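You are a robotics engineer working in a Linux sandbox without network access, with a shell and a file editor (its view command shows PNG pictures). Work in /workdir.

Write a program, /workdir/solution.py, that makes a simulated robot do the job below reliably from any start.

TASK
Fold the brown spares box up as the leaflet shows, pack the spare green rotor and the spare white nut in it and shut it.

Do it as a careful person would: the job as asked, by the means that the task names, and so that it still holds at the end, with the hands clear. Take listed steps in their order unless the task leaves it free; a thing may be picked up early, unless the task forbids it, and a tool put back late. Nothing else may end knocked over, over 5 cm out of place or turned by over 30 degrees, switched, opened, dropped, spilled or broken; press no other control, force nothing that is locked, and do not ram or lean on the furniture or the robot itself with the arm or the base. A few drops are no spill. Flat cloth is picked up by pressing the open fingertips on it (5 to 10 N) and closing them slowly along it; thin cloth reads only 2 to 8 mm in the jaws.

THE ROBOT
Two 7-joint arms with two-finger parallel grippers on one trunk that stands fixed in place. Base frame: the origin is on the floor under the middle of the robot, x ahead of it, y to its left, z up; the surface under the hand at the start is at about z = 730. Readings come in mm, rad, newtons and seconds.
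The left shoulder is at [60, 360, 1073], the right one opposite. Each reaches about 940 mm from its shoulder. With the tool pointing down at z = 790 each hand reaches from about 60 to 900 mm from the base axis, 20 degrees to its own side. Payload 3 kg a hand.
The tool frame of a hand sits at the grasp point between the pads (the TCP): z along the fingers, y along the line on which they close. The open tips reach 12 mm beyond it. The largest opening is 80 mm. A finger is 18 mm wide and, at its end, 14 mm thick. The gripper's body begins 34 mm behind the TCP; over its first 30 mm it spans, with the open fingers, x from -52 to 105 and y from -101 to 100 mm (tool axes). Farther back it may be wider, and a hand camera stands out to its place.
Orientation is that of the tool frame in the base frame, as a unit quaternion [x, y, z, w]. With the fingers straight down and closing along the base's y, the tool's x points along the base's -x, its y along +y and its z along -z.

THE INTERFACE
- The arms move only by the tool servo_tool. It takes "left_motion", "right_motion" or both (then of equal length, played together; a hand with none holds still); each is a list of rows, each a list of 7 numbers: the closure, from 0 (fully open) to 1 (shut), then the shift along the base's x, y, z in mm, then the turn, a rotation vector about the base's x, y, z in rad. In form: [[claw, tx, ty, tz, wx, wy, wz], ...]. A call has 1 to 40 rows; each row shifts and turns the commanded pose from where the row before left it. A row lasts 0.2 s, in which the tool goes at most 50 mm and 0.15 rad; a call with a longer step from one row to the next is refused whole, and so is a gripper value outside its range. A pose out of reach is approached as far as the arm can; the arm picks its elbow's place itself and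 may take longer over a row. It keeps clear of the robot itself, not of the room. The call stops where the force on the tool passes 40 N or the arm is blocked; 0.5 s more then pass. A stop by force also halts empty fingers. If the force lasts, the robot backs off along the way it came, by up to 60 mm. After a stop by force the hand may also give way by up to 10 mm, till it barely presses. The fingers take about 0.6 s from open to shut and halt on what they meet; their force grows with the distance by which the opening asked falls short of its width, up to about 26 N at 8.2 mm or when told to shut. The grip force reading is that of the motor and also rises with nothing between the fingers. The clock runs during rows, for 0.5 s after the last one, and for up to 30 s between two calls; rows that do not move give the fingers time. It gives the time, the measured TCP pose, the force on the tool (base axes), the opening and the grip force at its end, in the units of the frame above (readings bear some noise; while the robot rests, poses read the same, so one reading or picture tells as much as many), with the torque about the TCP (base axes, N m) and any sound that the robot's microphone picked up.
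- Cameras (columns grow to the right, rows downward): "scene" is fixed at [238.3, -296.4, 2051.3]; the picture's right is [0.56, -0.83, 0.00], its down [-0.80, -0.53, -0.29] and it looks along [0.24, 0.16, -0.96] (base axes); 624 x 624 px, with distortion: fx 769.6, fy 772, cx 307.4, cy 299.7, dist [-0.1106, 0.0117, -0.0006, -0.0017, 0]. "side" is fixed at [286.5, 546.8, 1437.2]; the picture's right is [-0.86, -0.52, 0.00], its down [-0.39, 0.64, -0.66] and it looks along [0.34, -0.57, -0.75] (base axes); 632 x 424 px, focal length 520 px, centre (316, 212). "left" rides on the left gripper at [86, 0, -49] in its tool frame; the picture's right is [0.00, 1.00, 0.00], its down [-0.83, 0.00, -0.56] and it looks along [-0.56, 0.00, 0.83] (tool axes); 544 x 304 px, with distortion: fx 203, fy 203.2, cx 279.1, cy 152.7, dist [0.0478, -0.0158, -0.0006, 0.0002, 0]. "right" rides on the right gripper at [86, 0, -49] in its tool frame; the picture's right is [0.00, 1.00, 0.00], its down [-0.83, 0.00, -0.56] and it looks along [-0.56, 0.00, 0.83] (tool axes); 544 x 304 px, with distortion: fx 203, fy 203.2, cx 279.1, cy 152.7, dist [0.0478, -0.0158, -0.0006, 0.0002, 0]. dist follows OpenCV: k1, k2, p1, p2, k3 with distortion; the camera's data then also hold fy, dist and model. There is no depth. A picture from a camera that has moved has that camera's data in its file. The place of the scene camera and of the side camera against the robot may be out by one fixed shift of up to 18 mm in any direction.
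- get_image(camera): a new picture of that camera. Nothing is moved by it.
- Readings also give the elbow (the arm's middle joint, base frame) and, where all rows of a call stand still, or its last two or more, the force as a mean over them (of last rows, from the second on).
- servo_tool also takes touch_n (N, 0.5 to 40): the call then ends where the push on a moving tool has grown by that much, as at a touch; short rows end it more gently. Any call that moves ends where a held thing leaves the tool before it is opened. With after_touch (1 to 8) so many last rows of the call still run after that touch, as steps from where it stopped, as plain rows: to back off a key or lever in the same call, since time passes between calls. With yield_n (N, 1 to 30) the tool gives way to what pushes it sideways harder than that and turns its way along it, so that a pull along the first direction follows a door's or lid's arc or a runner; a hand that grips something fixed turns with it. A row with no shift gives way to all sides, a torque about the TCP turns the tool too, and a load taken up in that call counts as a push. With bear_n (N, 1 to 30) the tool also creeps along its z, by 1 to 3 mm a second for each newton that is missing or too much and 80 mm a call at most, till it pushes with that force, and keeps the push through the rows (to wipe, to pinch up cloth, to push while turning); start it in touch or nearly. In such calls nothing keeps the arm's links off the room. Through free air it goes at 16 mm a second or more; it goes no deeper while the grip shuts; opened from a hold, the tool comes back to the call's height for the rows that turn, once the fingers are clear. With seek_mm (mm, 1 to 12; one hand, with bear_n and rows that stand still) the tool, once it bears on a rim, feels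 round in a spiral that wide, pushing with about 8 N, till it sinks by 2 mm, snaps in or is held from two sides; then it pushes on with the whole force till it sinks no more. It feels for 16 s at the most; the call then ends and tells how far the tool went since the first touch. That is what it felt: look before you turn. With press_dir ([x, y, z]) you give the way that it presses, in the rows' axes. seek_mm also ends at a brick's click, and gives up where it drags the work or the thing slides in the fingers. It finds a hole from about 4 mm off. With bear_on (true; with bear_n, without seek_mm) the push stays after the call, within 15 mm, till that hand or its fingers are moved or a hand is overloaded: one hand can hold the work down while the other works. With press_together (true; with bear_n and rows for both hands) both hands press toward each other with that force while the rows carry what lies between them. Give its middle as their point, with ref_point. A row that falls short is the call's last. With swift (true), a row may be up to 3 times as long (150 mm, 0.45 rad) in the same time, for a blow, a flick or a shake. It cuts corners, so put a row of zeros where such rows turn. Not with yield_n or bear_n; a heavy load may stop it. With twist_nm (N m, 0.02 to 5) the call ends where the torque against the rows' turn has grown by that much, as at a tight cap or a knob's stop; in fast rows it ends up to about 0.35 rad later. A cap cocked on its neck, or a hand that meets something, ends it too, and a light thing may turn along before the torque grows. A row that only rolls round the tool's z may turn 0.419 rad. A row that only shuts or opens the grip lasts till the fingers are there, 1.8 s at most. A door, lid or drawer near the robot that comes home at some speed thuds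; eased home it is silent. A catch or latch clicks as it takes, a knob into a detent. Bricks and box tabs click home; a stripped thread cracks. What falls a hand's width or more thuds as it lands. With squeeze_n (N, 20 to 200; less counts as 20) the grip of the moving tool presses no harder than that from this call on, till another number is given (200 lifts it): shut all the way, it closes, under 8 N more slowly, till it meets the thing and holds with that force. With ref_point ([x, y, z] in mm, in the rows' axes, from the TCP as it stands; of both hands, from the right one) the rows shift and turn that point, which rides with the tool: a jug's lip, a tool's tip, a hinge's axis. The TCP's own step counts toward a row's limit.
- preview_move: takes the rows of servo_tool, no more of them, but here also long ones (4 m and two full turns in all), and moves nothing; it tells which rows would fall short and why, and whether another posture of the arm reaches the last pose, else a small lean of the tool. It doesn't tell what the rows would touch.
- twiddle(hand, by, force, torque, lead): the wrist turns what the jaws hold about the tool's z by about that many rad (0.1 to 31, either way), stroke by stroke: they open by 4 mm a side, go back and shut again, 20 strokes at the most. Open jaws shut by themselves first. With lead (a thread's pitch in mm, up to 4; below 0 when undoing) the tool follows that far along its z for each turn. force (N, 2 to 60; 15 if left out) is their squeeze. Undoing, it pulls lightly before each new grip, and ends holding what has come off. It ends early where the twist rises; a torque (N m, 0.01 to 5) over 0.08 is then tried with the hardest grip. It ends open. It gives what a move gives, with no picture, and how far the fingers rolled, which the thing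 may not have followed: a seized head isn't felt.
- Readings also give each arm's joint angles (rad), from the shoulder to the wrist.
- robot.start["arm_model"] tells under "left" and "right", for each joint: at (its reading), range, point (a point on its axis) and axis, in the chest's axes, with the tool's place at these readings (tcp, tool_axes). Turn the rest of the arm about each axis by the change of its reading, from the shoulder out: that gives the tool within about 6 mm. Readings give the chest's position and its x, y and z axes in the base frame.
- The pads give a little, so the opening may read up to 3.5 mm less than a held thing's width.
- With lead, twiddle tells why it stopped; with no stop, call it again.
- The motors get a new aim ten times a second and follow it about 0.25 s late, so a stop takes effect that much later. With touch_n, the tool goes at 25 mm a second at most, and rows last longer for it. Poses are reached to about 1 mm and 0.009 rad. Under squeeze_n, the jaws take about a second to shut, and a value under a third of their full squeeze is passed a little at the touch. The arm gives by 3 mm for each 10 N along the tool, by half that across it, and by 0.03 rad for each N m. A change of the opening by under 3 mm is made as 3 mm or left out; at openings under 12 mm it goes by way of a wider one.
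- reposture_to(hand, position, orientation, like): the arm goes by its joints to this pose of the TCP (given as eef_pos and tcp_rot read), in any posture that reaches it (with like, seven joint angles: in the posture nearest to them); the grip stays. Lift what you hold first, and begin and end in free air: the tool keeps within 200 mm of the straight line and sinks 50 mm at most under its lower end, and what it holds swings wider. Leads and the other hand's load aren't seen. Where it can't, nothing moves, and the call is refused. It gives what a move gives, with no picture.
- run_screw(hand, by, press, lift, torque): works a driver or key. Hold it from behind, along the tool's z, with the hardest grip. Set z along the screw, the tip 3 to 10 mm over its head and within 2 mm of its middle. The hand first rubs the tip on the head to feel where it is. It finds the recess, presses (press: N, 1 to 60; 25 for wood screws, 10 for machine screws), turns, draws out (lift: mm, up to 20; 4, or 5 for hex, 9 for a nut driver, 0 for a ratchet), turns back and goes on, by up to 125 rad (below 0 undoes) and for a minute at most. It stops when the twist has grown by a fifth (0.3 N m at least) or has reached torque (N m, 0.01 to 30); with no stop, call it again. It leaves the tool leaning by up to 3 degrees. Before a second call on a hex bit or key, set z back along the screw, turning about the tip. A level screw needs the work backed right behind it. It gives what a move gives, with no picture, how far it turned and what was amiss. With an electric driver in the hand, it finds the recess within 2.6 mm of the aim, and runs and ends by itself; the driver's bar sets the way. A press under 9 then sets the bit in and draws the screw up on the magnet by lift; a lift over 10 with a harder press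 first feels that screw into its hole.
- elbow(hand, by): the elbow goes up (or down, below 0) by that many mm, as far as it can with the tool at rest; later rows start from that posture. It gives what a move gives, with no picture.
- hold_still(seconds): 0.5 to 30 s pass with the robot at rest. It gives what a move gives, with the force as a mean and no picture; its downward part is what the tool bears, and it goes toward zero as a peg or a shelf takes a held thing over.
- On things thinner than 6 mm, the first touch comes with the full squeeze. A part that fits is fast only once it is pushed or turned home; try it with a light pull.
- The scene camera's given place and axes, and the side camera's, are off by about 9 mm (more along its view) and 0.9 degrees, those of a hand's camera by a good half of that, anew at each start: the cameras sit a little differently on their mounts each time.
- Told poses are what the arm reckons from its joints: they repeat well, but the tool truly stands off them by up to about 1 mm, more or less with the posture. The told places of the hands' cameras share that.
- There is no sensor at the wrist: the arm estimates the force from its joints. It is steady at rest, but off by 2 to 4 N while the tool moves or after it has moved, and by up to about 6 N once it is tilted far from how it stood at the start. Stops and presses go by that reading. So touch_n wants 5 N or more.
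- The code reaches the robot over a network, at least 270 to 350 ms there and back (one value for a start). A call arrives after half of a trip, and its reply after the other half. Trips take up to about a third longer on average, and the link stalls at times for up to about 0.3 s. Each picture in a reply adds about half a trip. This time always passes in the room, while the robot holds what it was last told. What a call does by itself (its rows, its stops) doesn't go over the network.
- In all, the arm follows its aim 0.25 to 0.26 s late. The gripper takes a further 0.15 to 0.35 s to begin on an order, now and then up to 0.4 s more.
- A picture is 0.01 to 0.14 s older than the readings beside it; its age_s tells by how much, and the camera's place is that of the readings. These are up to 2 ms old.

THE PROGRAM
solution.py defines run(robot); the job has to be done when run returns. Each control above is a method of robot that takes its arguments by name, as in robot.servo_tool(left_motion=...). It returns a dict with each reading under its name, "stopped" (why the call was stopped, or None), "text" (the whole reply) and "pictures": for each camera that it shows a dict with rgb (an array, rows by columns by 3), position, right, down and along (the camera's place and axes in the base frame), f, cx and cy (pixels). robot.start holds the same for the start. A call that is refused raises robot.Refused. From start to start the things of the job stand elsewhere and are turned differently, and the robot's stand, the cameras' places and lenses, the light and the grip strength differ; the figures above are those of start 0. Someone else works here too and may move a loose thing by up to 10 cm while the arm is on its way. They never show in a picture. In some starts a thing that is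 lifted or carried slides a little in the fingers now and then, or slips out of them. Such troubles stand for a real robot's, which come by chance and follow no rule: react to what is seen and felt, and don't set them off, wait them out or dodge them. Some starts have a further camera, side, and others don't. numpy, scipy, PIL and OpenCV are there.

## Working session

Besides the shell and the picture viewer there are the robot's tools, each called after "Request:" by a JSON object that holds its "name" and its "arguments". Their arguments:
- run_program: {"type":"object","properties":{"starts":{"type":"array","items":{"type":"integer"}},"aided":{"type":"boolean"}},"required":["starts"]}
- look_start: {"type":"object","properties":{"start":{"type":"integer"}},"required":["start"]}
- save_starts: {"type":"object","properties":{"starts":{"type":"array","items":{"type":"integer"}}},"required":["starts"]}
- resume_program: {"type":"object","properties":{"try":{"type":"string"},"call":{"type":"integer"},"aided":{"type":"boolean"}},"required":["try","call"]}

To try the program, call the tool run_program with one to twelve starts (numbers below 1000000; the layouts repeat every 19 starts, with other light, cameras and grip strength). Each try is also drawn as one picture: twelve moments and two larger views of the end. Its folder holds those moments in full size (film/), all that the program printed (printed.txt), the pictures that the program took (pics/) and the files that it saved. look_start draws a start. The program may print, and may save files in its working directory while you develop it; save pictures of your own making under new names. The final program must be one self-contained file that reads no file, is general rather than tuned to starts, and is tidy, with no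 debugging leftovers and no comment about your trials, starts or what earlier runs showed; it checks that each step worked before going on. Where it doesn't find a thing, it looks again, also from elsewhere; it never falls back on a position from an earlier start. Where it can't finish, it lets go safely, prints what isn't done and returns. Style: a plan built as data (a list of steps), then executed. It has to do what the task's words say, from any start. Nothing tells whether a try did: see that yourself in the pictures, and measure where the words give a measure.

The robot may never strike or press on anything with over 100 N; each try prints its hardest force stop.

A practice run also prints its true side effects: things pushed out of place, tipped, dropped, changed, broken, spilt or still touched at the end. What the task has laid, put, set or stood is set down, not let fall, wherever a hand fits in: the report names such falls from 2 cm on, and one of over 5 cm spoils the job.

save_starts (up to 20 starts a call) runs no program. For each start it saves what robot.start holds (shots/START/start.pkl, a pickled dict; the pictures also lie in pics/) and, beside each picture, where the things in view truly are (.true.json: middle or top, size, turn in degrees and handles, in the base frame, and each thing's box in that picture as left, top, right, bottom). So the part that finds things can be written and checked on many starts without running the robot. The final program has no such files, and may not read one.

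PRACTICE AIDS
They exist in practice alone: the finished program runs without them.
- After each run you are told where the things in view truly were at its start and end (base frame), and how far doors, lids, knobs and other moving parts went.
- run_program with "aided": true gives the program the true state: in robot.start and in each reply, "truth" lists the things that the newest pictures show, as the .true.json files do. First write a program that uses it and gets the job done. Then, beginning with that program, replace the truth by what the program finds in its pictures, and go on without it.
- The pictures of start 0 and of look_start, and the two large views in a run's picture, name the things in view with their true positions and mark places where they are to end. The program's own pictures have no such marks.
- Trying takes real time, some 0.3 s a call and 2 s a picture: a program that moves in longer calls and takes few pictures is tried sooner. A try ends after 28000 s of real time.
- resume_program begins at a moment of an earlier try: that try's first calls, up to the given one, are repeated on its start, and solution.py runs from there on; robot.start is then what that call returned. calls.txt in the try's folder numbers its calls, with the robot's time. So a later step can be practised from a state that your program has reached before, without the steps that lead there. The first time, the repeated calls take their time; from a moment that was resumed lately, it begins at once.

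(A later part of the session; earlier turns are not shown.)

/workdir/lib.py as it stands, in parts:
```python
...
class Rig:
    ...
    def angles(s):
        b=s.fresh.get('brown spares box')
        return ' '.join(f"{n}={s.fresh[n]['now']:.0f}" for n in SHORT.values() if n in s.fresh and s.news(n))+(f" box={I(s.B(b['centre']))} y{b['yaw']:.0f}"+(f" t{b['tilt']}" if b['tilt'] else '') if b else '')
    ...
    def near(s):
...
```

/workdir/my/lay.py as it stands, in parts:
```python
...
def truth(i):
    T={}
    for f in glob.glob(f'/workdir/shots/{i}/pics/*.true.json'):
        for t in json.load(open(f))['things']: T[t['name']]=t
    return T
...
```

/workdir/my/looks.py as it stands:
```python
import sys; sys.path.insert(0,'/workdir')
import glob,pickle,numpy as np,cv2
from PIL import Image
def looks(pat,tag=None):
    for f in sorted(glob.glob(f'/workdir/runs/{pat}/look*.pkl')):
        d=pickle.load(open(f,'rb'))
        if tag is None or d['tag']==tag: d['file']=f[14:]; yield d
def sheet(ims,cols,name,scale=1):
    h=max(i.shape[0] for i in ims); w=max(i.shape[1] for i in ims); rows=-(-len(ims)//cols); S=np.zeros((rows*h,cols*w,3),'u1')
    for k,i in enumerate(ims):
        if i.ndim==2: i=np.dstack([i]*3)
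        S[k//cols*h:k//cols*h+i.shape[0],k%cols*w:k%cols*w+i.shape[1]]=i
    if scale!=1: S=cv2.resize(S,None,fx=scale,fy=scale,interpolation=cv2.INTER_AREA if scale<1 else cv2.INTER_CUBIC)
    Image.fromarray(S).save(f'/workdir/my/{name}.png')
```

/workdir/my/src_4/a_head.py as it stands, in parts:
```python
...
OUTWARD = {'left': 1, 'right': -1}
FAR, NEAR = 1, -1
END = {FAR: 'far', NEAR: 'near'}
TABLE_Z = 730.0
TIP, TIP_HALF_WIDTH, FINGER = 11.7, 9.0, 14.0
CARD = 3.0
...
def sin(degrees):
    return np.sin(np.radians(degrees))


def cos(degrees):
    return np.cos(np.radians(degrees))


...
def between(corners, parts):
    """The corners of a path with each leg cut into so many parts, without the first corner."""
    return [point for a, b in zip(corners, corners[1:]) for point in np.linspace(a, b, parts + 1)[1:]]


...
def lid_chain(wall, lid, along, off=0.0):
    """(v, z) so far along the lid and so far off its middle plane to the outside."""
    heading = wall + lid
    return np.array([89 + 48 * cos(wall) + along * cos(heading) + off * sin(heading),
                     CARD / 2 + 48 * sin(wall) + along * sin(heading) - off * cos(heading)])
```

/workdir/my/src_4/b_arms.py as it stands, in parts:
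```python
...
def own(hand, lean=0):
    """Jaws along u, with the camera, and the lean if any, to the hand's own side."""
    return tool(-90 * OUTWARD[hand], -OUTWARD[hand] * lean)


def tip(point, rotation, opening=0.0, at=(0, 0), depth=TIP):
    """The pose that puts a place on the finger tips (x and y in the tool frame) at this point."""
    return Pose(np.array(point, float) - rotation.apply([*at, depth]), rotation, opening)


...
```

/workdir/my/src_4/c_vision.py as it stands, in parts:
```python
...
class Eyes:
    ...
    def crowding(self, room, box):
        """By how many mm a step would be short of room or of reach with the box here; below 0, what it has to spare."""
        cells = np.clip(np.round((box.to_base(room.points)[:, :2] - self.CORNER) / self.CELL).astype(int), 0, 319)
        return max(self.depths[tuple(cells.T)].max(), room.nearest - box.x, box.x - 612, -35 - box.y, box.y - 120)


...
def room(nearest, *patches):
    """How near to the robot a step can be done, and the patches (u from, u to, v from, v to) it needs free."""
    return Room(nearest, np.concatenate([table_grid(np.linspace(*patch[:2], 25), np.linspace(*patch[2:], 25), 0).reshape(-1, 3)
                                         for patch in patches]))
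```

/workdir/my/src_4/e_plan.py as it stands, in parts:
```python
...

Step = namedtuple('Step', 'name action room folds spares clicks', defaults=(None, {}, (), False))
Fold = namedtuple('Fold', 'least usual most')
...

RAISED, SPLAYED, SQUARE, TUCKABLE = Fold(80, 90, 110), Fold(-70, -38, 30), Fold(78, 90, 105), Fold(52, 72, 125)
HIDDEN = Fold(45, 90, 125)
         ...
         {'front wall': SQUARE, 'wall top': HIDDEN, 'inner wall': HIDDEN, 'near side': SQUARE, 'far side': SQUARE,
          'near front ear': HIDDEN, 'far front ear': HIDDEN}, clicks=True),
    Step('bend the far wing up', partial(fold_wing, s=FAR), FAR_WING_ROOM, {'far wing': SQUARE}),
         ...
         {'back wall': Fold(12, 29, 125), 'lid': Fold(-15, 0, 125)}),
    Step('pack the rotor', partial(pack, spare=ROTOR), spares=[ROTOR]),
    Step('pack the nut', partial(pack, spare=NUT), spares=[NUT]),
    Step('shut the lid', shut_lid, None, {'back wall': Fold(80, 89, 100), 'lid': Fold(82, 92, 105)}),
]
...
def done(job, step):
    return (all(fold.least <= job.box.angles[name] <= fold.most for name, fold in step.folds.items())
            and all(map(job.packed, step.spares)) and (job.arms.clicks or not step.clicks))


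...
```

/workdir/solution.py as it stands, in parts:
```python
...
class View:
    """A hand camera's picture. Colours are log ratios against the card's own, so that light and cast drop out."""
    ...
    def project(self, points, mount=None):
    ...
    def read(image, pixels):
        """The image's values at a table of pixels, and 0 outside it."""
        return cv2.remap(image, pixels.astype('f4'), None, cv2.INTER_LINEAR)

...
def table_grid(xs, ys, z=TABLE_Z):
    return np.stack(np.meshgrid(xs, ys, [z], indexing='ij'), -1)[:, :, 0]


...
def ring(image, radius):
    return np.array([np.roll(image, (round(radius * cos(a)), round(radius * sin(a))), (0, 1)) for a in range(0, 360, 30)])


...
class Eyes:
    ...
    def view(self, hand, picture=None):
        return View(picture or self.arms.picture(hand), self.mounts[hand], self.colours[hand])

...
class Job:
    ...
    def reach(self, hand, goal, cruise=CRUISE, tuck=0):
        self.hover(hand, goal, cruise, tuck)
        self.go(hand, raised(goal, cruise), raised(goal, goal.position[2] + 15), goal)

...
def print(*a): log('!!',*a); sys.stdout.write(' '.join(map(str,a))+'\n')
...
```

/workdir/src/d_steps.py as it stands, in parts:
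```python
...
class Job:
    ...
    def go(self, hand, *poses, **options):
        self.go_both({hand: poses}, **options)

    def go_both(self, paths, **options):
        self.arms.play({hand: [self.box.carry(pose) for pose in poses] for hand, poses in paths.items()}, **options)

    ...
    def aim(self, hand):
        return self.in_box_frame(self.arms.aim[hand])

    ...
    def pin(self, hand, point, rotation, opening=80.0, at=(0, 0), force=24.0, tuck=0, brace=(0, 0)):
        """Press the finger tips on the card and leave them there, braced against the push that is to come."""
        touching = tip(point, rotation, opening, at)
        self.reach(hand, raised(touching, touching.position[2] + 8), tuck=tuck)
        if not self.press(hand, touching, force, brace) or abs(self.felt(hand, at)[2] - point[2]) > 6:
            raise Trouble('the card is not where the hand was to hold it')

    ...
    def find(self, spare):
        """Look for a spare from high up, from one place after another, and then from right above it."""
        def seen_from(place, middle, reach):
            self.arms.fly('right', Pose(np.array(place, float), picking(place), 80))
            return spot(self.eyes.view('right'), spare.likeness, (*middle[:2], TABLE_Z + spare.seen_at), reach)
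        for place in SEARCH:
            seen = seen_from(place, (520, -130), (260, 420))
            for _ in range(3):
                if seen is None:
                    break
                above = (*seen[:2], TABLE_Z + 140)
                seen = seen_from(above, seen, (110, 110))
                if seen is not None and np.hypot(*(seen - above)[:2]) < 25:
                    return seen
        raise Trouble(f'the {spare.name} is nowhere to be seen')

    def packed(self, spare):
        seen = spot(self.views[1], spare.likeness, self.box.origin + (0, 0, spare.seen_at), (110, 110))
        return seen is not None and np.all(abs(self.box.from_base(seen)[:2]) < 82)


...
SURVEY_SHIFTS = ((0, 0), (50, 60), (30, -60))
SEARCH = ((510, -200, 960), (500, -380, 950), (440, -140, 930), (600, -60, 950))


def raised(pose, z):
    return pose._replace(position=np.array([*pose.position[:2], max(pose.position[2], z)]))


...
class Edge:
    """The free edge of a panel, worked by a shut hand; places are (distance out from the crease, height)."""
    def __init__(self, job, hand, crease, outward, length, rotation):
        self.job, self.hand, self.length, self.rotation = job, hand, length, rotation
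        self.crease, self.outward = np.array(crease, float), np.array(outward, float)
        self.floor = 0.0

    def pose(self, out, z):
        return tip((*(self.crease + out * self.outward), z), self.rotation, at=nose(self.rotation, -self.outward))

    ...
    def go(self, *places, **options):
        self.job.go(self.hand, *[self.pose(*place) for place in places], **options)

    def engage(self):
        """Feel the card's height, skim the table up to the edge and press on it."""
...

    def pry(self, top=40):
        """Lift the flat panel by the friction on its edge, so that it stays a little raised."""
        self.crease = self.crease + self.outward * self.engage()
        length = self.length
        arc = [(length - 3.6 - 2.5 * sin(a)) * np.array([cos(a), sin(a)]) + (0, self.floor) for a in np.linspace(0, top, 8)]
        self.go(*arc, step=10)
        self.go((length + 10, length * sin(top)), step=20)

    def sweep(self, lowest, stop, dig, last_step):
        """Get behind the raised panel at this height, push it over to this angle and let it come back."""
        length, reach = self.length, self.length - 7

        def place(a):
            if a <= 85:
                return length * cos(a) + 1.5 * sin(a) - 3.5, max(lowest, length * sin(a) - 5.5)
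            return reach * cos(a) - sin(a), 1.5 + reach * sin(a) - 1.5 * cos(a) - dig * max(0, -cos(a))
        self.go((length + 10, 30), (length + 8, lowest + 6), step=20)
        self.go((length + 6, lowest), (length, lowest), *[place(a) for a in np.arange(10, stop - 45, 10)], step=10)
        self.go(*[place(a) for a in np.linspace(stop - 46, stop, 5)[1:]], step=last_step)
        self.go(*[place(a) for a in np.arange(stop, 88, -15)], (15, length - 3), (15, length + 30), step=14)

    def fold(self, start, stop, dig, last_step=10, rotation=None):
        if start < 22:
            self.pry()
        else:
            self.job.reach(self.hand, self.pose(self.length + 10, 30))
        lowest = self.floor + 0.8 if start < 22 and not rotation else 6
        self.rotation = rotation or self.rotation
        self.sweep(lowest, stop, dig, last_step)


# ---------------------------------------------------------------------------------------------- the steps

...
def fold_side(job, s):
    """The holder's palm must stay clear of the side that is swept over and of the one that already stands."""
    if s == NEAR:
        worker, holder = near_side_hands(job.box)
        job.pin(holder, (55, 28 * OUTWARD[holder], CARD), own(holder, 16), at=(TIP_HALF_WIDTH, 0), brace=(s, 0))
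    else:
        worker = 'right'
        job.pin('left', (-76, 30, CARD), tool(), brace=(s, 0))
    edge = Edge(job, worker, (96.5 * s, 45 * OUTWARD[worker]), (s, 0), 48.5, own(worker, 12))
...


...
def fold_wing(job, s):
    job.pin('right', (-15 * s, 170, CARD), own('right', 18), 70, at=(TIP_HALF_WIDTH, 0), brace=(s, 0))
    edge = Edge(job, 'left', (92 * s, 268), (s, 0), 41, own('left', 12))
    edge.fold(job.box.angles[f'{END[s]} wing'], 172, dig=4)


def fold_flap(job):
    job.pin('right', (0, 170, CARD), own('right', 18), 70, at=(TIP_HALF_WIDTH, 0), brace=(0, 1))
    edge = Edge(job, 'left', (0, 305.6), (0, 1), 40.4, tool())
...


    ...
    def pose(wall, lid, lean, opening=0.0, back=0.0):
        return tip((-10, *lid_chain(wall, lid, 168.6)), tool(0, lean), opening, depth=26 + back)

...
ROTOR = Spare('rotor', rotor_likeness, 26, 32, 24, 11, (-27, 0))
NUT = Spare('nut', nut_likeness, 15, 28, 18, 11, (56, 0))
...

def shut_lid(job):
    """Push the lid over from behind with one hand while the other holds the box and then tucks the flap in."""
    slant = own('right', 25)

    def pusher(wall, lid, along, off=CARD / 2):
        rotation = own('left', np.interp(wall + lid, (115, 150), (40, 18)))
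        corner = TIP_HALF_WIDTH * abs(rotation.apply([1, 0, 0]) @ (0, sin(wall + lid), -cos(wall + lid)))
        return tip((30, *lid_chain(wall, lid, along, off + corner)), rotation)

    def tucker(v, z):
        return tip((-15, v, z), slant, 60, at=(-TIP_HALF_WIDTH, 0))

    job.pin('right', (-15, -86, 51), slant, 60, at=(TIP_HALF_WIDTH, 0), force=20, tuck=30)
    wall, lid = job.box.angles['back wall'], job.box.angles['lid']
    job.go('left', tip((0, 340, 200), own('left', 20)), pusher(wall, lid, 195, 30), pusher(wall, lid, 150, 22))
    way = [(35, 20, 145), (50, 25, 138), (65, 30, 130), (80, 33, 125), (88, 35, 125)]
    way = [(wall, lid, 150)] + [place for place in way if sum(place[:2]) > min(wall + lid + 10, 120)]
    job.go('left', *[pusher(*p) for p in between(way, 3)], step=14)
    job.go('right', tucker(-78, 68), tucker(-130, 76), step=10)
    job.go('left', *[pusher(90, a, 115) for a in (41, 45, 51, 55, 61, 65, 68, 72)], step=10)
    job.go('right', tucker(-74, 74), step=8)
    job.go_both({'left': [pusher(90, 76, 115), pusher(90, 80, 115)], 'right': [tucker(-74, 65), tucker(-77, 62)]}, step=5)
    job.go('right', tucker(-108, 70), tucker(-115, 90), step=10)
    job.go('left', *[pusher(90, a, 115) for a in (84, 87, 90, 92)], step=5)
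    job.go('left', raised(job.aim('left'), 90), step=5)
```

View /workdir/my/a.png

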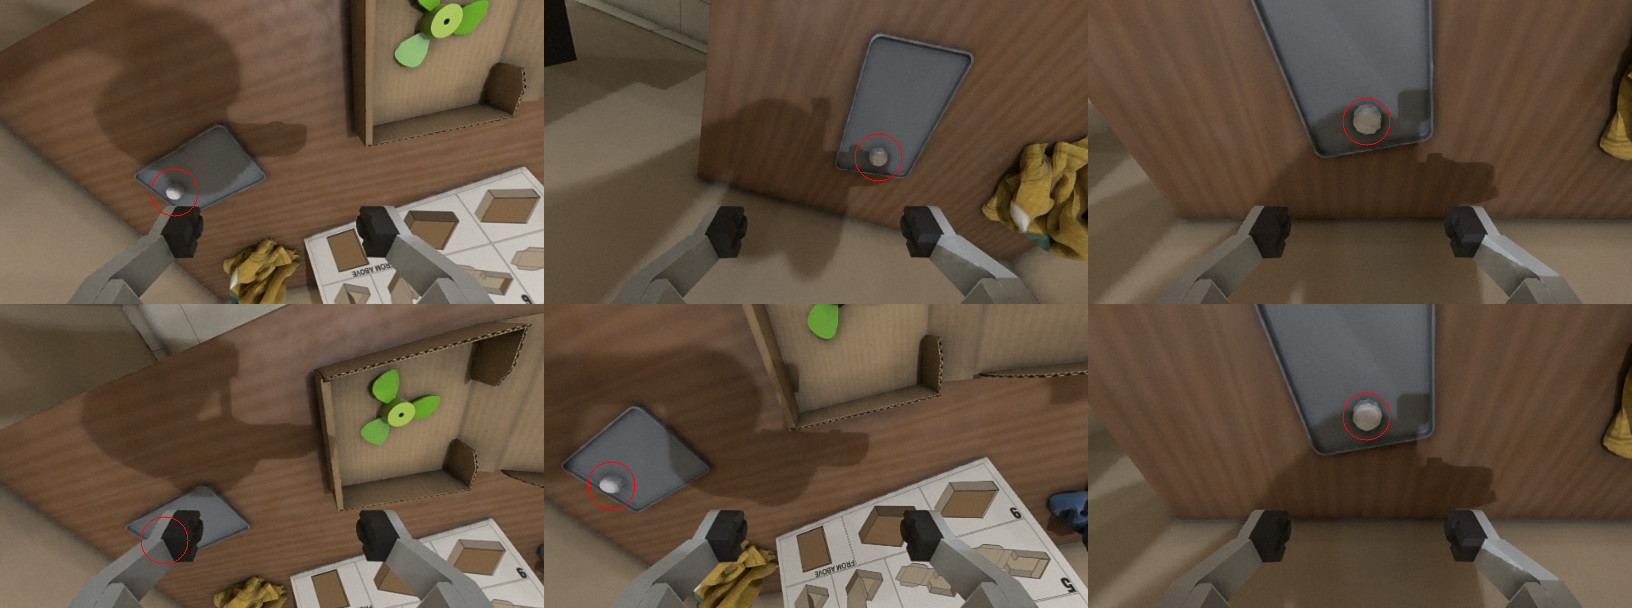

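```bash
cd /workdir && cat > my/spots2.py <<'EOF'
import sys,os; sys.path[:0]=['/workdir','/workdir/my']
from looks import *
import solution as S
from solution import ring
from multiprocessing import Pool
def variants(view,pixels):
    plain = view.read(((abs(view.red + 0.16) < 0.12) & (view.yellow < -0.1)).astype('f4'), pixels)
    blue, clear = view.read(view.shade - view.yellow, pixels), view.read(view.clear, pixels)
    inner = ring(blue, 8)
    contrast = np.clip(inner.min(0) - ring(blue, 20), 0, 0.7).mean(0)
    R=np.sort(ring(cv2.dilate(blue, np.ones((9, 9))), 25),0); m=inner.mean(0); P=ring(plain, 6).mean(0) * ring(clear, 20).min(0)
    A={'old':np.clip(5*(m-R[-1]),0,1),'+.5':np.clip(5*(m-R[-1])+.5,0,1),'+1':np.clip(5*(m-R[-1])+1,0,1),'q9':np.clip(5*(m-R[-3]),0,1),'q8':np.clip(3*(m-R[-4]),0,1),'mean':np.clip(m-R.mean(0),0,1),'med':np.clip(m-np.median(R,0),0,1),'none':1}
    return {k:cv2.GaussianBlur(P*np.minimum(contrast,a),(0,0),2)/0.3 for k,a in A.items()}
def one(d):
    e='/workdir/runs/'+d['file'].split('/')[0]+'/eyes.pkl'
    if not os.path.exists(e) or 'middle' not in d or 'spare white nut' not in d['truth']: return None
    m,c,_=pickle.load(open(e,'rb')); v=S.View(d['pics'][0],m['right'],c['right']); mid,reach=d['middle'],d['reach']
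    g=S.table_grid(*[np.arange(c-h-30,c+h+30) for c,h in zip(mid,reach)],745); sc=variants(v,v.project(g)); g=g[30:-30,30:-30]
    t=np.array(d['truth']['spare white nut']['centre'][:2]); near=np.hypot(*(g[...,:2]-t).transpose(2,0,1))<30
    vis=v.read(v.clear,v.project(S.table_grid([t[0]-22,t[0]+22],[t[1]-22,t[1]+22],745))).min()>.99
    kind='far' if reach[0]>200 else 'box' if t[1]>-150 else 'above'
    return kind,d['file'],{k:(round(float(s[30:-30,30:-30][near].max()),2) if near.any() and vis else 9,round(float(s[30:-30,30:-30][~near].max()),2)) for k,s in sc.items()}
if __name__=='__main__':
    D=[d for p in ('08*','09*','1*') for t in ('spot nut','spot rotor') for d in looks(p,t)]
    R=[r for r in Pool(4).map(one,D) if r]
    for kind in ('far','above','box'):
        L=[r for r in R if r[0]==kind]; print(kind,len(L))
        for k in L[0][2]: print('  ',k,'true',sorted(r[2][k][0] for r in L)[:7],'false',sorted(r[2][k][1] for r in L)[-4:])
EOF
time python3 my/spots2.py
```

```text
far 49
   old true [1.08, 1.44, 1.64, 1.69, 1.71, 1.74, 1.74] false [0.64, 0.65, 0.68, 0.77]
   +.5 true [1.28, 1.44, 1.64, 1.69, 1.71, 1.74, 1.74] false [0.85, 0.85, 0.86, 1.04]
   +1 true [1.31, 1.44, 1.64, 1.69, 1.71, 1.74, 1.74] false [1.25, 1.26, 1.26, 1.27]
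   q9 true [1.15, 1.44, 1.64, 1.69, 1.71, 1.74, 1.74] false [0.83, 0.88, 0.92, 1.03]
   q8 true [0.95, 1.44, 1.64, 1.69, 1.71, 1.74, 1.74] false [0.93, 0.94, 0.96, 1.04]
   mean true [1.19, 1.44, 1.56, 1.56, 1.61, 1.63, 1.65] false [1.3, 1.3, 1.31, 1.32]
   med true [0.7, 1.44, 1.6, 1.61, 1.64, 1.66, 1.67] false [1.17, 1.17, 1.28, 1.29]
   none true [1.31, 1.44, 1.64, 1.69, 1.71, 1.74, 1.74] false [1.3, 1.3, 1.31, 1.32]
above 70
   old true [0.0, 1.2, 1.32, 1.37, 1.4, 1.5, 1.6] false [0.63, 0.73, 0.76, 0.94]
   +.5 true [1.08, 1.27, 1.33, 1.37, 1.4, 1.52, 1.6] false [1.14, 1.14, 1.2, 1.46]
   +1 true [1.29, 1.33, 1.37, 1.4, 1.48, 1.52, 1.6] false [1.22, 1.23, 1.3, 1.56]
   q9 true [0.01, 1.24, 1.33, 1.37, 1.4, 1.52, 1.6] false [1.19, 1.22, 1.23, 1.54]
   q8 true [0.1, 1.2, 1.32, 1.37, 1.39, 1.52, 1.6] false [1.15, 1.28, 1.29, 1.56]
   mean true [0.88, 1.04, 1.14, 1.15, 1.27, 1.38, 1.43] false [1.25, 1.26, 1.29, 1.56]
   med true [0.6, 0.82, 0.94, 1.01, 1.01, 1.23, 1.25] false [1.24, 1.26, 1.28, 1.56]
   none true [1.29, 1.33, 1.37, 1.4, 1.49, 1.53, 1.6] false [1.27, 1.29, 1.3, 1.56]
box 21
   old true [1.95, 1.96, 1.97, 1.97, 1.97, 1.97, 1.99] false [0.0, 0.0, 0.0, 0.0]
   +.5 true [1.95, 1.96, 1.97, 1.97, 1.97, 1.97, 1.99] false [0.0, 0.0, 0.0, 0.0]
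   +1 true [1.95, 1.96, 1.97, 1.97, 1.97, 1.97, 1.99] false [0.0, 0.0, 0.0, 0.0]
   q9 true [1.95, 1.96, 1.97, 1.97, 1.97, 1.97, 1.99] false [0.0, 0.0, 0.0, 0.0]
   q8 true [1.95, 1.96, 1.97, 1.97, 1.97, 1.97, 1.99] false [0.0, 0.0, 0.0, 0.0]
   mean true [1.95, 1.96, 1.97, 1.97, 1.97, 1.97, 1.99] false [0.0, 0.0, 0.04, 0.19]
   med true [1.95, 1.96, 1.97, 1.97, 1.97, 1.97, 1.99] false [0.0, 0.0, 0.0, 0.0]
   none true [1.95, 1.96, 1.97, 1.97, 1.97, 1.97, 1.99] false [0.01, 0.01, 0.04, 0.22]
real	0m11.952s
user	0m19.309s
sys	0m3.043s
```

```bash
cd /workdir && cat dry.py | head -60 | cut -c1-200; for p in 612,120 600,110 612,60; do python3 dry.py $p far side 2>&1 | tail -3 | cut -c1-200; done
```

```text
"""kinematic dry run of the steps: arm gap, hand gap, elbows, reach, hand-card clearance"""
import numpy; numpy.set_printoptions(precision=0,suppress=True,linewidth=200)
import sys,pickle,numpy as np,traceback
sys.path.insert(0,'/workdir')
import kin,card
src=''.join(open(f'/workdir/src/{p}.py').read() for p in ('a_head','b_arms','c_vision','d_steps','e_plan','dev'))
exec(compile(src,'sol','exec'))
import os
SPLAY=float(os.environ.get('SP',SPLAY))
st=pickle.load(open('/workdir/shots/0/start.pkl','rb'))
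def swivel(A,q,p,R,d):
    pc,Rc,P,Ax=A.fk(q); J=A.jac(pc,P,Ax); J[3:]*=300; n=np.linalg.svd(J)[2][-1]
    if (A.fk(q+1e-3*n)[2][3]-P[3])[1]*d<0: n=-n
    return A.ik(p,R,q+0.06*n,n=2)[0]
import os
EL={'left':float(os.environ.get('EL',520)),'right':float(os.environ.get('ER',-400))}
class Fake:
    def posture(s):
        for h in HANDS:
            for i in range(80):
                e=EL[h]-s.A[h].fk(s.q[h])[2][3][1]
                if abs(e)<8: break
                s.q[h]=swivel(s.A[h],s.q[h],s.p[h],s.R[h].as_matrix(),np.sign(e))
    def __init__(s):
        s.start=st; s.A=Dev.arms; s.q={h:np.array(st[h+'_joint angles']) for h in HANDS}
        s.p={h:np.array(st[h+'_eef_pos'],float) for h in HANDS}; s.R={h:Rotation.from_quat(st[h+'_tcp_rot']) for h in HANDS}; s.w={h:80. for h in HANDS}; s.t=0; s.reset()
    def reset(s): s.worst={'gap':(999,''),'hand':(999,''),'reach':(0,''),'elbowR':(0,''),'elbowL':(0,''),'lim':(9,''),'sink':(0,'')}
    def read(s):
        r={'t':s.t,'stopped':None,'text':''}
        for h in HANDS:
            r.update({h+'_eef_pos':s.p[h].copy(),h+'_tcp_rot':s.R[h].as_quat(),h+'_gripper_width':s.w[h],h+'_force':[0,0,0],h+'_finger_force':20,h+'_joint angles':s.q[h],h+'_elbow':s.A[h].fk(s.q[h])[2
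        return r
    Refused=KeyError
    def upd(s,key,v,low,note):
        if (v<s.worst[key][0]) if low else (v>s.worst[key][0]): s.worst[key]=(v,note)
    def reposture_to(s,hand,position,orientation,like):
        where='fly'+hand[0]+'<'+[f for f in traceback.extract_stack()[:-1] if f.name not in('fly','hover','reach','<listcomp>')][-1].name
        h=hand; q0=s.q[h]; p0=s.p[h]; p1=np.array(position); q1=np.array(like); s.t+=2.5
        s.upd('reach',np.linalg.norm(s.A[h].fk(q1)[0]-p1),False,where)
        for k in np.linspace(0,1,9):
            s.q[h]=q0+(q1-q0)*k; p,R,P,_=s.A[h].fk(s.q[h]); s.p[h]=p; s.R[h]=Rotation.from_matrix(R)
            g,nm=kin.arm_gap(s.A,s.q); s.upd('gap',g,True,where+':'+nm); s.upd('elbow'+h[0].upper(),abs(P[3][1]),False,where)
            s.upd('sink',min(p0[2],p1[2])-p[2],False,where)
            if np.linalg.norm(s.p['left']-s.p['right'])<260: s.upd('hand',kin.hand_gap(*[(s.p[h],s.R[h].as_matrix(),s.w[h]) for h in HANDS]),True,where)
        if '-f' in sys.argv: print('   ',where.ljust(16),p1,np.degrees(q1),P[3])
        s.p[h]=p1; s.R[h]=Rotation.from_quat(orientation)
        return s.read()
    def elbow(s,**k): return s.read()
    def servo_tool(s,**k):
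        f=[f for f in traceback.extract_stack()[:-1] if f.name not in('go','go_both','play','<listcomp>')][-1]; where=f.name
        hs=[h for h in HANDS if h+'_motion' in k]; n=len(k[hs[0]+'_motion']); s.t+=0.2*n+0.9
        def upd(key,v,low,note=''):
            if (v<s.worst[key][0]) if low else (v>s.worst[key][0]): s.worst[key]=(v,where+note)
        for i in range(n):
            for h in hs:
                row=k[h+'_motion'][i]; s.p[h]=s.p[h]+row[1:4]; s.R[h]=Rotation.from_rotvec(row[4:])*s.R[h]; s.w[h]=80*(1-row[0])
                s.q[h],e=s.A[h].ik(s.p[h],s.R[h].as_matrix(),s.q[h],n=8); upd('reach',e,False,h[0])
                room=np.minimum(s.q[h]-s.A[h].lim[:,0],s.A[h].lim[:,1]-s.q[h]); upd('lim',room.min()*57,True,f'{h[0]}{room.argmin()+1}')
                upd('elbow'+h[0].upper(),abs(s.A[h].fk(s.q[h])[2][3][1]),False)
            if i%2==0 or i==n-1:
stand the far side up     48s  gap 8 (sweep:l6/knob) hand 3 (sweep) reach 27 (engager) lim 4 (pryr2)
bend the far wing up      40s  gap 40 (lift_off:knob/l6) reach 16 (reachr)
total 153
stand the far side up     48s  gap 8 (sweep:l6/knob) hand 3 (sweep) reach 13 (engager)
bend the far wing up      40s  gap 42 (lift_off:knob/l6)
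total 153
survey                    18s  sink 52 (flyl<pictures_from)
stand the far side up     48s  gap 13 (sweep:l6/knob) hand 3 (sweep)
total 153
```

```bash
cd /workdir && for p in 612,60 588,100 576,120 612,-35; do echo "-- $p"; python3 dry.py $p 2>&1 | grep -i "reach [0-9]\|lim [0-9]\|error\|elbow" | cut -c1-170; done; my/S 107 | cut -c1-200 | head -40
```

```text
-- 612,60
roll the front wall over  96s  hand 3 (push_front_wall_over) elbowR 411 (lift_inner_wall)
shut the lid              38s  elbowL 655 (shut_lid)
-- 588,100
roll the front wall over  96s  hand 3 (push_front_wall_over) elbowR 411 (lift_inner_wall)
shut the lid              38s  elbowL 655 (shut_lid)
-- 576,120
roll the front wall over  96s  hand 3 (push_front_wall_over) elbowR 411 (lift_inner_wall)
shut the lid              38s  elbowL 655 (shut_lid)
-- 612,-35
roll the front wall over  96s  hand 3 (push_front_wall_over) elbowR 411 (lift_inner_wall)
shut the lid              38s  elbowL 655 (shut_lid)
107_start33
   stand far side up | slide to 540,65 [-15, -15, -50, -50, -18] | @540,65 y-0.0 err 0.1,0.0,-0.0 q0.98 c0 | @539,64 y-0.9 err 0.2,-0.4,0.3 RS=90(91) RF=-39(-38) RB=-14(-38) q0.99 c0
   shut lid | @534,46 y-2.6 err -0.5,-1.2,0.3 BW=93(89) LID=88(93) q0.96 c2 | !! The box is folded, packed and shut.
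107_start31
   turn back ears in | @529,-7 y-5.9 err -0.3,-0.6,-0.1 LB=95(90) RB=77(85) q0.88 c0 | @529,-7 y-5.8 err -0.2,-0.6,-0.1 LB=95(90) RB=82(90) q0.88 c0
   pack nut | spot nut None 623,-443,743 | spot nut None 623,-443,743 | spot nut None 623,-443,743 | @527,-10 y-5.6 err 0.4,-0.8,0.2 q0.97 c2
   shut lid | @527,-16 y-6.7 err 1.1,0.5,-0.3 BW=88(87) LID=91(91) q0.97 c2 | !! The box is folded, packed and shut.
107_start32
   stand far side up | slide to 560,20 [-15, -15, -15, -31, -31] | @561,20 y0.4 err 0.5,0.4,0.4 q0.98 c0 | @560,19 y-0.5 err 0.8,-0.5,0.1 RS=91(92) RF=-39(-39) RB=-38(-39) q0.99 c0
   shut lid | @557,-3 y-2.2 err 1.5,-1.2,0.1 BW=86(87) LID=91(90) q0.96 c2 | !! The box is folded, packed and shut.
107_start30
   stand far side up | slide to 555,55 [-15, -15, -15, -27, -27] | @556,55 y0.3 err 0.0,0.7,-0.2 q0.98 c0 | @555,53 y-0.3 err 0.4,0.2,-0.3 RS=90(92) RF=-41(-39) RB=-16(-39) q0.99 c0
   turn back ears in | @555,53 y-0.4 err 0.4,0.7,0.1 LB=75(87) RB=81(87) q0.86 c0 | @555,52 y-0.5 err -0.0,-0.6,-0.0 LB=99(91) RB=80(87) q0.88 c0
   turn front ears in | [242]turn_ears:STOP l40 | [258]turn_ears:STOP l40 | [262]turn_ears:STOP l40 | @551,79 y-2.6 err -0.2,-0.8,-0.1 LF=84(80) RF=100(86) q0.84 c0
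   pack nut | [649]touch:STOP r40 | @550,74 y-2.7 err 0.9,-1.6,0.2 q0.95 c2
   shut lid | @549,66 y-3.7 err -0.1,-1.7,-0.2 BW=92(90) LID=89(92) q0.98 c2 | !! The box is folded, packed and shut.
107_start34
   stand near side up | [39]pry:STOP r40 | @596,-72 y-13.6 err 0.1,0.1,0.3 LS=9(7) LF=0(0) LB=4(0) q0.99 c0 | @595,-72 y-14.0 err -0.4,0.2,-0.1 LS=94(93) LF=-40(-41) LB=-14(-41) q0.98 c0
   stand far side up | slide to 535,20 [-42, -32, -42, -45, -13] | @535,20 y0.1 err 0.4,0.3,0.1 q0.98 c0 | @535,19 y-0.5 err -0.3,-0.1,0.1 RS=91(92) RF=-39(-39) RB=-35(-39) q0.99 c0
   roll front wall ov | [367]lock_front_wall:STOP rthe held thing left the tool;  | @535,18 y-0.0 err 1.6,0.2,0.4 FW=86(89) WT=107(90) IW=80(90) LS=91(90) RS=92(90) LF=86(90) RF=86(90) q0.97 c2
   shut lid | @533,4 y-1.9 err 1.0,-0.2,-0.1 BW=86(87) LID=92(90) q0.96 c2 | !! The box is folded, packed and shut.
107_start29
   stand near side up | [38]pry:STOP r40 | [46]sweep:STOP r40 | @414,-66 y-20.7 err 0.4,0.0,0.5 LS=4(8) LF=4(-0) LB=4(0) q0.99 c0 | @414,-66 y-21.0 err 0.3,-0.1,0.1 LS=94(93) LF=-42(-41) LB=-26(-41) q
   stand far side up | slide to 460,15 [-13, -20, -20, 30, 62] | @460,15 y-0.1 err 0.3,-0.2,-0.1 q0.98 c0 | @459,14 y-0.7 err 0.2,0.0,-0.0 RS=91(92) RF=-41(-40) RB=-38(-40) q0.98 c0
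   turn front ears in | [266]turn_ears:STOP r40 | [268]turn_ears:STOP l40 | !!  stopped in row 3 (left hand): the force on the tool passed its lim | @465,40 y-0.8 err 0.4,-0.0,0.3 LF=46(46) RF=-41(-40
   roll front wall ov | [402]lock_front_wall:STOP r40 | !!  stopped in row 3 (right hand): the force on the tool passed its li | @466,34 y-1.1 err -0.0,-0.3,0.0 FW=50(51) WT=59(50) IW=46(48) LS=93(90)
   bend far wing up | slide to 525,5 [38, -8, 23, -9, -3] | @524,5 y0.4 err 0.2,-0.8,0.4 q0.96 c2 | @526,6 y0.9 err 0.7,-0.4,0.2 RW=95(97) q0.95 c2
   shut lid | @522,-17 y-2.0 err 0.6,-0.2,0.3 BW=85(87) LID=92(90) q0.96 c2 | !! The box is folded, packed and shut.
```

```bash
cd /workdir && my/G 107_start34 "^== stand the near" 1,30 | cut -c1-150; my/G 107_start29 "^== stand the near" 3,18 | cut -c1-150; grep -H "pry.*stopped\|sweep.*stopped\|engage.*stopped" runs/09[6-9]*/log.txt runs/1*/log.txt | cut -c1-120
```

```text
== stand the near side up
[22] reach  R 55,-22,25 e 0,0,1 F 1,1,1 |
[24] press  R 53,-23,17 e 2,1,10 F -1,-2,21 |
[30] reach  L -138,47,21 e -1,-1,1 F -1,0,1 |
[39] pry  L -147,48,37 e -5,1,-4 F 1,0,1 (r F -2,0,2) STOP8r 40 N | LS=7 box=5,-1 y-1
[41] pry  R 54,-23,17 e 4,1,10 F 4,2,18 | box=5,-1 y-1
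[42] pry  L -142,48,42 e 0,1,0 F -2,-1,2 | box=5,-1 y-1
[43] pry  L -168,47,43 e -1,0,0 F 1,-1,-1 | box=5,-1 y-1
[45] sweep  L -166,48,21 e -1,0,0 F 1,-2,2 | box=5,-1 y-1
[48] sweep  L -82,47,45 e -1,0,0 F -2,-1,1 | box=4,-2 y-1
[57] sweep  L -68,47,17 e -1,0,2 F -1,-2,4 | box=4,-2 y-1
[60] sweep  L -125,48,90 e -1,0,0 F 0,-1,-1 | box=4,-2 y-1
>> at 596,-72 y-13.6 err 0.1,0.1,0.3 LS=9(7) LF=0(0) LB=4(0) q0.99 clicks 0
[78] reach  R 55,-23,25 e 0,0,0 F 1,0,2 |
[81] press  R 53,-23,17 e 2,1,10 F 0,0,21 |
[82] press  R 53,-23,17 e 3,1,11 F 2,0,23 |
[86] reach  L -137,48,21 e 0,0,1 F 1,0,2 | LS=5
[98] pry  L -145,48,42 e -3,1,0 F -7,2,-1 | LS=41
[99] pry  L -168,48,43 e 0,0,1 F 0,3,0 | LS=16
[100] sweep  L -165,47,22 e 0,0,1 F -1,0,2 |
[104] sweep  L -83,47,45 e -2,0,0 F -6,1,0 | LS=134
[113] sweep  L -71,47,26 e -3,0,11 F -14,5,24 | LS=161 LF=-79 LB=-79 L:cam-LB-12
[116] sweep  L -125,48,90 e -2,0,0 F 0,0,-1 | LS=93 LF=-41 LB=-41
>> at 595,-72 y-14.0 err -0.4,0.2,-0.1 LS=94(93) LF=-40(-41) LB=-14(-41) q0.98 clicks 0
== stand the far side up
== slide to 535,20 [-42, -32, -42, -45, -13]
[135] reach  L -96,20,38 e 0,0,0 F 0,-1,0 w60.0 |
[137] slide  L -96,20,38 e 0,0,0 F -1,-1,0 w2.8 | LS=90
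[141] slide  L -179,70,38 e 0,0,0 F 1,-1,1 w2.8 | box=-80,74 y14
[144] slide  L -97,21,80 e 0,1,0 F -2,-1,0 w59.8 |
[24] press  R 53,-24,17 e 2,1,9 F 1,-2,27 |
[29] reach  L -138,47,20 e -1,0,0 F -1,-4,1 |
[38] pry  L -155,49,23 e -13,1,-19 F 0,-2,2 (r F 0,1,0) STOP5r 40 N | box=2,-1 y-1
[39] pry  R 53,-24,17 e 2,1,9 F 3,1,26 | box=2,-1 y-1
[40] pry  L -142,47,41 e 0,0,-1 F 0,-2,-1 | box=2,-1 y-1
[42] pry  L -168,47,42 e -1,0,0 F -1,-2,-2 | box=2,-1 y-1
[43] sweep  L -165,47,20 e 0,-1,-1 F -1,-1,1 | box=2,-1 y-1
[46] sweep  L -150,48,33 e -69,1,-11 F 0,-2,1 (r F -1,1,4) STOP8r 40 N | LS=8 box=6,-1 y-2
[47] sweep  R 53,-24,17 e 2,1,9 F -2,-4,28 | box=6,-2 y-2
[50] sweep  L -81,47,45 e 0,0,0 F -2,-3,2 | box=6,-2 y-2
[59] sweep  L -68,47,17 e 0,0,1 F -1,-2,4 | box=6,-2 y-2
[62] sweep  L -124,48,90 e 0,0,0 F 0,-3,1 | box=6,-2 y-2
>> at 414,-66 y-20.7 err 0.4,0.0,0.5 LS=4(8) LF=4(-0) LB=4(0) q0.99 clicks 0
[81] reach  R 55,-23,24 e 0,0,0 F 0,0,0 |
[83] press  R 53,-24,17 e 2,1,10 F 1,-2,26 |
[87] reach  L -138,47,21 e -1,0,0 F 0,-4,-1 | LS=4
runs/096_start43/log.txt:[191] engage  (l F -1,0,3) R 0,-186,16 e 0,0,4 F -2,1,-2 w7.2 stopped in row 3 (right hand): th
runs/099_start38/log.txt:[36] pry  L -151,48,34 e -9,1,-7 F 1,-1,0 (r F -1,0,4) stopped in row 8 (right hand): the force
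runs/099_start39/log.txt:[48] sweep  L -74,47,35 e -7,-1,15 F -6,0,10 (r F 2,-4,8) stopped in row 20 (left hand): the fo
runs/099_start39/log.txt:[51] sweep  L -68,47,32 e -1,-1,13 F -2,2,10 (r F 1,-2,5) stopped in row 2 (left hand): the for
runs/099_start40/log.txt:[52] sweep  L -71,46,38 e -4,-1,18 F 1,1,6 (r F 0,-2,5) stopped in row 20 (left hand): the forc
runs/099_start42/log.txt:[46] sweep  L -71,47,38 e -5,-1,18 F -2,0,6 (r F -1,-2,4) stopped in row 20 (left hand): the fo
runs/101_start39/log.txt:[41] pry  L -149,48,35 e -8,1,-6 F 0,-1,2 (r F 1,0,1) stopped in row 8 (right hand): the force 
runs/107_start29/log.txt:[38] pry  L -155,49,23 e -13,1,-19 F 0,-2,2 (r F 0,1,0) stopped in row 5 (right hand): the forc
runs/107_start29/log.txt:[46] sweep  L -150,48,33 e -69,1,-11 F 0,-2,1 (r F -1,1,4) stopped in row 8 (right hand): the f
runs/107_start34/log.txt:[39] pry  L -147,48,37 e -5,1,-4 F 1,0,1 (r F -2,0,2) stopped in row 8 (right hand): the force 
```

```bash
cd /workdir && sed -n 60,120p dry.py | cut -c1-220; cat my/lay.py | head -20 | cut -c1-200
```

```text
            if i%2==0 or i==n-1:
                g,nm=kin.arm_gap(s.A,s.q)
                for h in hs:
                    for j in range(12):
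                        if g>8: break
                        q2={**s.q,h:swivel(s.A[h],s.q[h],s.p[h],s.R[h].as_matrix(),OUTWARD[h])}; g2,n2=kin.arm_gap(s.A,q2)
                        if g2<=g: break
                        s.q,g,nm=q2,g2,n2
                upd('gap',g,True,':'+nm)
                if np.linalg.norm(s.p['left']-s.p['right'])<260: upd('hand',kin.hand_gap(*[(s.p[h],s.R[h].as_matrix(),s.w[h]) for h in HANDS]),True)
        return s.read()
def pin(self,hand,point,rotation,opening=80.,at=(0,0),force=25,brace=0,**k):
    self.reach(hand,tip(point,rotation,opening,at),tuck=k.get("tuck",0))
Job.pin=pin; Job.press=lambda *a:True; Arms.holds=lambda s,h:s.aim[h].opening<1 and "lift_off" not in [f.name for f in traceback.extract_stack()]
IT=[float(a) for a in os.environ.get('IT','560,-395').split(',')]
Arms.holds=lambda s,h:traceback.extract_stack()[-2].name in("slide","lock_front_wall")
Arms.touch=lambda s,h,d:True
Arms.picture=lambda s,c:None
Eyes.view=lambda *a:None
def spot(view,likeness,middle,reach): return np.array([IT[0],IT[1]+(60 if likeness is nut_likeness else 0),middle[2]])
_open=Arms.opening
Arms.opening=lambda s,h:30 if s.reading[h+'_gripper_width']<1 and traceback.extract_stack()[-2].name=='pack' else _open(s,h)
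def dry(x,y,yaw=0,only=None):
    rob=Fake(); job=Job(rob); Dev.job=job; job.box=Box(x,y,yaw); print('--- box',x,y)
    for k,step in enumerate([Step('survey',lambda j:[j.pictures_from(p,(0,0)) for p in SURVEY]),PLAN[0],Step('slide',lambda j:slide(j,Box(500,20,0,j.box.angles)))]+PLAN[1:]):
        name=step.name
        if only and k and not any(o in name for o in only):
            job.box=job.box.folded({n:f.usual for n,f in step.folds.items()}); continue
        t=rob.t
        step.action(job); job.stand_back(); job.box=job.box.folded({n:f.usual for n,f in step.folds.items()})
        w=rob.worst; o=''
        for k,lim,low in (('gap',float(os.environ.get('G',45)),1),('hand',12,1),('reach',2,0),('elbowR',410,0),('elbowL',640,0),('lim',5,1),('sink',20,0)):
            if (w[k][0]<lim if low else w[k][0]>lim): o+=f' {k} {w[k][0]:.0f} ({w[k][1]})'
        if o or '-v' in sys.argv: print(f'{name[:24]:24s} {rob.t-t:3.0f}s',o)
        if '-q' in sys.argv: print('     ',*[str(np.degrees(rob.q[h]).round())+str(rob.A[h].fk(rob.q[h])[2][3].round()) for h in HANDS])
        rob.reset()
    print('total',int(rob.t))
if __name__=='__main__':
    only=[a for a in sys.argv[1:] if not a[0].isdigit() and a[0]!='-']
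    for a in [a for a in sys.argv[1:] if a[0].isdigit()] or ['420,100','490,20','580,-20']: dry(*map(float,a.split(',')),only=only)
import json,glob,pickle,numpy as np
def truth(i):
    T={}
    for f in glob.glob(f'/workdir/shots/{i}/pics/*.true.json'):
        for t in json.load(open(f))['things']: T[t['name']]=t
    return T
def rect(t):
    a=np.radians(t['yaw']); R=np.array([[np.cos(a),-np.sin(a)],[np.sin(a),np.cos(a)]])
    return np.array(t['centre'][:2])+(np.array([[1,1],[1,-1],[-1,-1],[-1,1]])*np.array(t['size'][:2])/2)@R.T
if __name__=='__main__':
    from PIL import Image,ImageDraw
    im=Image.new('RGB',(5*330,4*330),'white'); d=ImageDraw.Draw(im)
    for i in range(19):
        T=truth(i); b=T['brown spares box']; a=np.radians(b['yaw']);R=np.array([[np.cos(a),np.sin(a)],[-np.sin(a),np.cos(a)]])
        B=lambda P:(np.atleast_2d(P)[:,:2]-b['centre'][:2])@R.T
        o=np.array([(i%5)*330+150,(i//5)*330+150])
        S=lambda P:[tuple(o+0.3*np.array([-v,-u])) for u,v in P]
        d.polygon(S([(145,141),(145,-146),(97,-146),(97,-194),(-97,-194),(-97,-146),(-145,-146),(-145,141),(-133,298),(-80,346),(80,346),(133,298)]),outline='brown')
        d.text(tuple(o),f"{i} x{b['centre'][0]:.0f} y{b['yaw']:.0f}",fill='black')
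        for n,t in T.items():
```

```bash
cd /workdir && python3 - <<'EOF'
p='src/d_steps.py'; s=open(p).read()
def rep(a,b):
    global s
    assert s.count(a)==1,(a,s.count(a)); s=s.replace(a,b)
rep('''            for _ in range(3):
                if seen is None:
                    break
                above = (*seen[:2], TABLE_Z + 140)
                seen = seen_from(above, seen, (110, 110))
                if seen is not None and np.hypot(*(seen - above)[:2]) < 25:
                    return seen
''','''            for dx, dy, z in CLOSE_UPS if seen is not None else ():
                closer = seen_from((seen[0] + dx, seen[1] + dy, TABLE_Z + z), seen, (110, 110))
                if closer is not None:
                    if np.linalg.norm(closer - seen) < 25:
                        return closer
                    seen = closer
''')
rep('''"""Look for a spare from high up, from one place after another, and then from right above it."""''','''"""Look for a spare from high up and then from close by, from one place after another."""''')
rep('''SEARCH = ((510, -200, 960), (500, -380, 950), (440, -140, 930), (600, -60, 950))
''','''SEARCH = ((510, -200, 960), (500, -380, 950), (440, -140, 930), (600, -60, 950))
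CLOSE_UPS = ((0, 0, 140), (-40, 0, 160), (0, 40, 150), (20, 20, 120))
''')
rep('''        self.floor = 0.0
''','''        self.floor, self.lowest = 0.0, 6.0
''')
a=s.index("    def pry(self, top=40):"); b=s.index("# ---------------------------------------------------------------------------------------------- the steps")
s=s[:a]+'''    def pry(self, top=40):
        """Lift the flat panel by the friction on its edge, so that it stays a little raised."""
        self.crease = self.crease + self.outward * self.engage()
        length, self.lowest = self.length, self.floor + 0.8
        arc = [(length - 3.6 - 2.5 * sin(a)) * np.array([cos(a), sin(a)]) for a in np.linspace(0, top, 8)]
        self.go(*[(out, self.floor + z) for out, z in arc], step=10)
        self.go((length + 10, length * sin(top)), step=20)

    def lift(self, angle):
        """End up outside a panel that is raised, if it isn't yet."""
        if angle < 22:
            self.pry()
        else:
            self.job.reach(self.hand, self.pose(self.length + 10, 30))

    def sweep(self, stop, dig, last_step=10):
        """Get behind the raised panel, push it over to this angle and let it come back."""
        length, lowest, reach = self.length, self.lowest, self.length - 7

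        def place(a):
            if a <= 85:
                return length * cos(a) + 1.5 * sin(a) - 3.5, max(lowest, length * sin(a) - 5.5)
            return reach * cos(a) - sin(a), 1.5 + reach * sin(a) - 1.5 * cos(a) - dig * max(0, -cos(a))
        self.go((length + 10, 30), (length + 8, lowest + 6), step=20)
        self.go((length + 6, lowest), (length, lowest), *map(place, np.arange(10, stop - 45, 10)), step=10)
        self.go(*map(place, np.linspace(stop - 46, stop, 5)[1:]), step=last_step)
        self.go(*map(place, np.arange(stop, 88, -15)), (15, length - 3), (15, length + 30), step=14)


'''+s[b:]
rep('''    edge = Edge(job, worker, (96.5 * s, 45 * OUTWARD[worker]), (s, 0), 48.5, own(worker, 12))
    edge.fold(job.box.angles[f'{END[s]} side'], 176, dig=2, last_step=0.9)
''','''    edge = Edge(job, worker, (96.5 * s, (10 if s == NEAR else 45) * OUTWARD[worker]), (s, 0), 48.5, own(worker, 12))
    edge.lift(job.box.angles[f'{END[s]} side'])
    edge.crease[1] = 45 * OUTWARD[worker]
    edge.sweep(176, dig=2, last_step=0.9)
''')
rep('''    edge.fold(job.box.angles[f'{END[s]} wing'], 172, dig=4)
''','''    edge.lift(job.box.angles[f'{END[s]} wing'])
    edge.sweep(172, dig=4)
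''')
rep('''def fold_flap(job):
''','''def fold_flap(job):
    """The flap is left short of square: its spring against the front wall is what keeps the lid shut."""
''')
rep('''    edge.fold(job.box.angles['flap'], 128, dig=2, rotation=own('left', 12))
''','''    edge.lift(job.box.angles['flap'])
    edge.rotation, edge.lowest = own('left', 12), 6
    edge.sweep(128, dig=2)
''')
a=s.index("def shut_lid(job):")
s=s[:a]+'''def on_lid(wall, lid, along=115, off=CARD / 2):
    """The shut left hand on the lid's outer face."""
    rotation = own('left', np.interp(wall + lid, (115, 150), (40, 18)))
    corner = TIP_HALF_WIDTH * abs(rotation.apply([1, 0, 0]) @ (0, sin(wall + lid), -cos(wall + lid)))
    return tip((30, *lid_chain(wall, lid, along, off + corner)), rotation)


def tuck_flap_in(job, wall, lid):
    """Push the lid over from behind with one hand while the other holds the box and then tucks the flap in."""
    slant = own('right', 25)

    def tucker(v, z):
        return tip((-15, v, z), slant, 60, at=(-TIP_HALF_WIDTH, 0))

    job.pin('right', (-15, -86, 51), slant, 60, at=(TIP_HALF_WIDTH, 0), force=20, tuck=30)
    job.go('left', tip((0, 340, 200), own('left', 20)), on_lid(wall, lid, 195, 30), on_lid(wall, lid, 150, 22))
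    way = [(35, 20, 145), (50, 25, 138), (65, 30, 130), (80, 33, 125), (88, 35, 125)]
    way = [(wall, lid, 150)] + [place for place in way if sum(place[:2]) > min(wall + lid + 10, 120)]
    job.go('left', *[on_lid(*place) for place in between(way, 3)], step=14)
    job.go('right', tucker(-78, 68), tucker(-130, 76), step=10)
    job.go('left', *[on_lid(90, a) for a in (41, 45, 51, 55, 61, 65, 68, 72)], step=10)
    job.go('right', tucker(-74, 74), step=8)
    job.go_both({'left': [on_lid(90, 76), on_lid(90, 80)], 'right': [tucker(-74, 65), tucker(-77, 62)]}, step=5)
    job.go('right', tucker(-108, 70), tucker(-115, 90), step=10)


def shut_lid(job):
    wall, lid = job.box.angles['back wall'], job.box.angles['lid']
    if wall + lid < 166:
        tuck_flap_in(job, wall, lid)
    else:
        job.reach('left', on_lid(90, 74))
    job.go('left', *[on_lid(90, a) for a in (84, 87, 90, 92)], step=5)
    job.go('left', raised(job.aim('left'), 90), step=5)
'''
open(p,'w').write(s)

p='src/c_vision.py'; s=open(p).read()
rep('''        return max(self.depths[tuple(cells.T)].max(), room.nearest - box.x, box.x - 612, -35 - box.y, box.y - 120)
''','''        overreach = max(room.nearest - box.x, box.x - 612, -35 - box.y, box.y - 120, box.x + 0.6 * box.y - 648)
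        return max(self.depths[tuple(cells.T)].max(), overreach)
''')
open(p,'w').write(s)

p='src/e_plan.py'; s=open(p).read()
rep("""Step = namedtuple('Step', 'name action room folds spares clicks', defaults=(None, {}, (), False))""","""Step = namedtuple('Step', 'name action room folds check', defaults=(None, {}, lambda job: True))""")
rep("""'far front ear': HIDDEN}, clicks=True),""","""'far front ear': HIDDEN}, check=lambda job: job.arms.clicks > 0),""")
rep("spares=[ROTOR]","check=lambda job: job.packed(ROTOR)")
rep("spares=[NUT]","check=lambda job: job.packed(NUT)")
rep("""'lid': Fold(82, 92, 105)}),""","""'lid': Fold(82, 92, 105)},
         check=lambda job: job.box.angles['back wall'] + job.box.angles['lid'] > 174),""")
rep("""    return (all(fold.least <= job.box.angles[name] <= fold.most for name, fold in step.folds.items())
            and all(map(job.packed, step.spares)) and (job.arms.clicks or not step.clicks))
""","""    return all(fold.least <= job.box.angles[name] <= fold.most for name, fold in step.folds.items()) and step.check(job)
""")
rep("Fold(52, 72, 125)","Fold(52, 68, 125)")
open(p,'w').write(s)
EOF
./B && python3 - <<'EOF'
import sys; sys.path.insert(0,'/workdir/my')
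from lay import truth
print(' '.join('%d,%d,%d'%(*truth(i)['brown spares box']['centre'][:2],truth(i)['brown spares box']['yaw']) for i in range(19)))
EOF
```

```text
541,-29,-7 505,-36,-20 535,-1,5 588,-5,2 476,54,-15 422,-3,-21 511,91,-6 641,-5,3 498,40,-12 467,1,24 409,-62,-19 611,74,-8 526,-3,-4 591,-103,-16 500,12,-13 593,-70,-13 474,76,14 509,46,-10 582,-29,32
```

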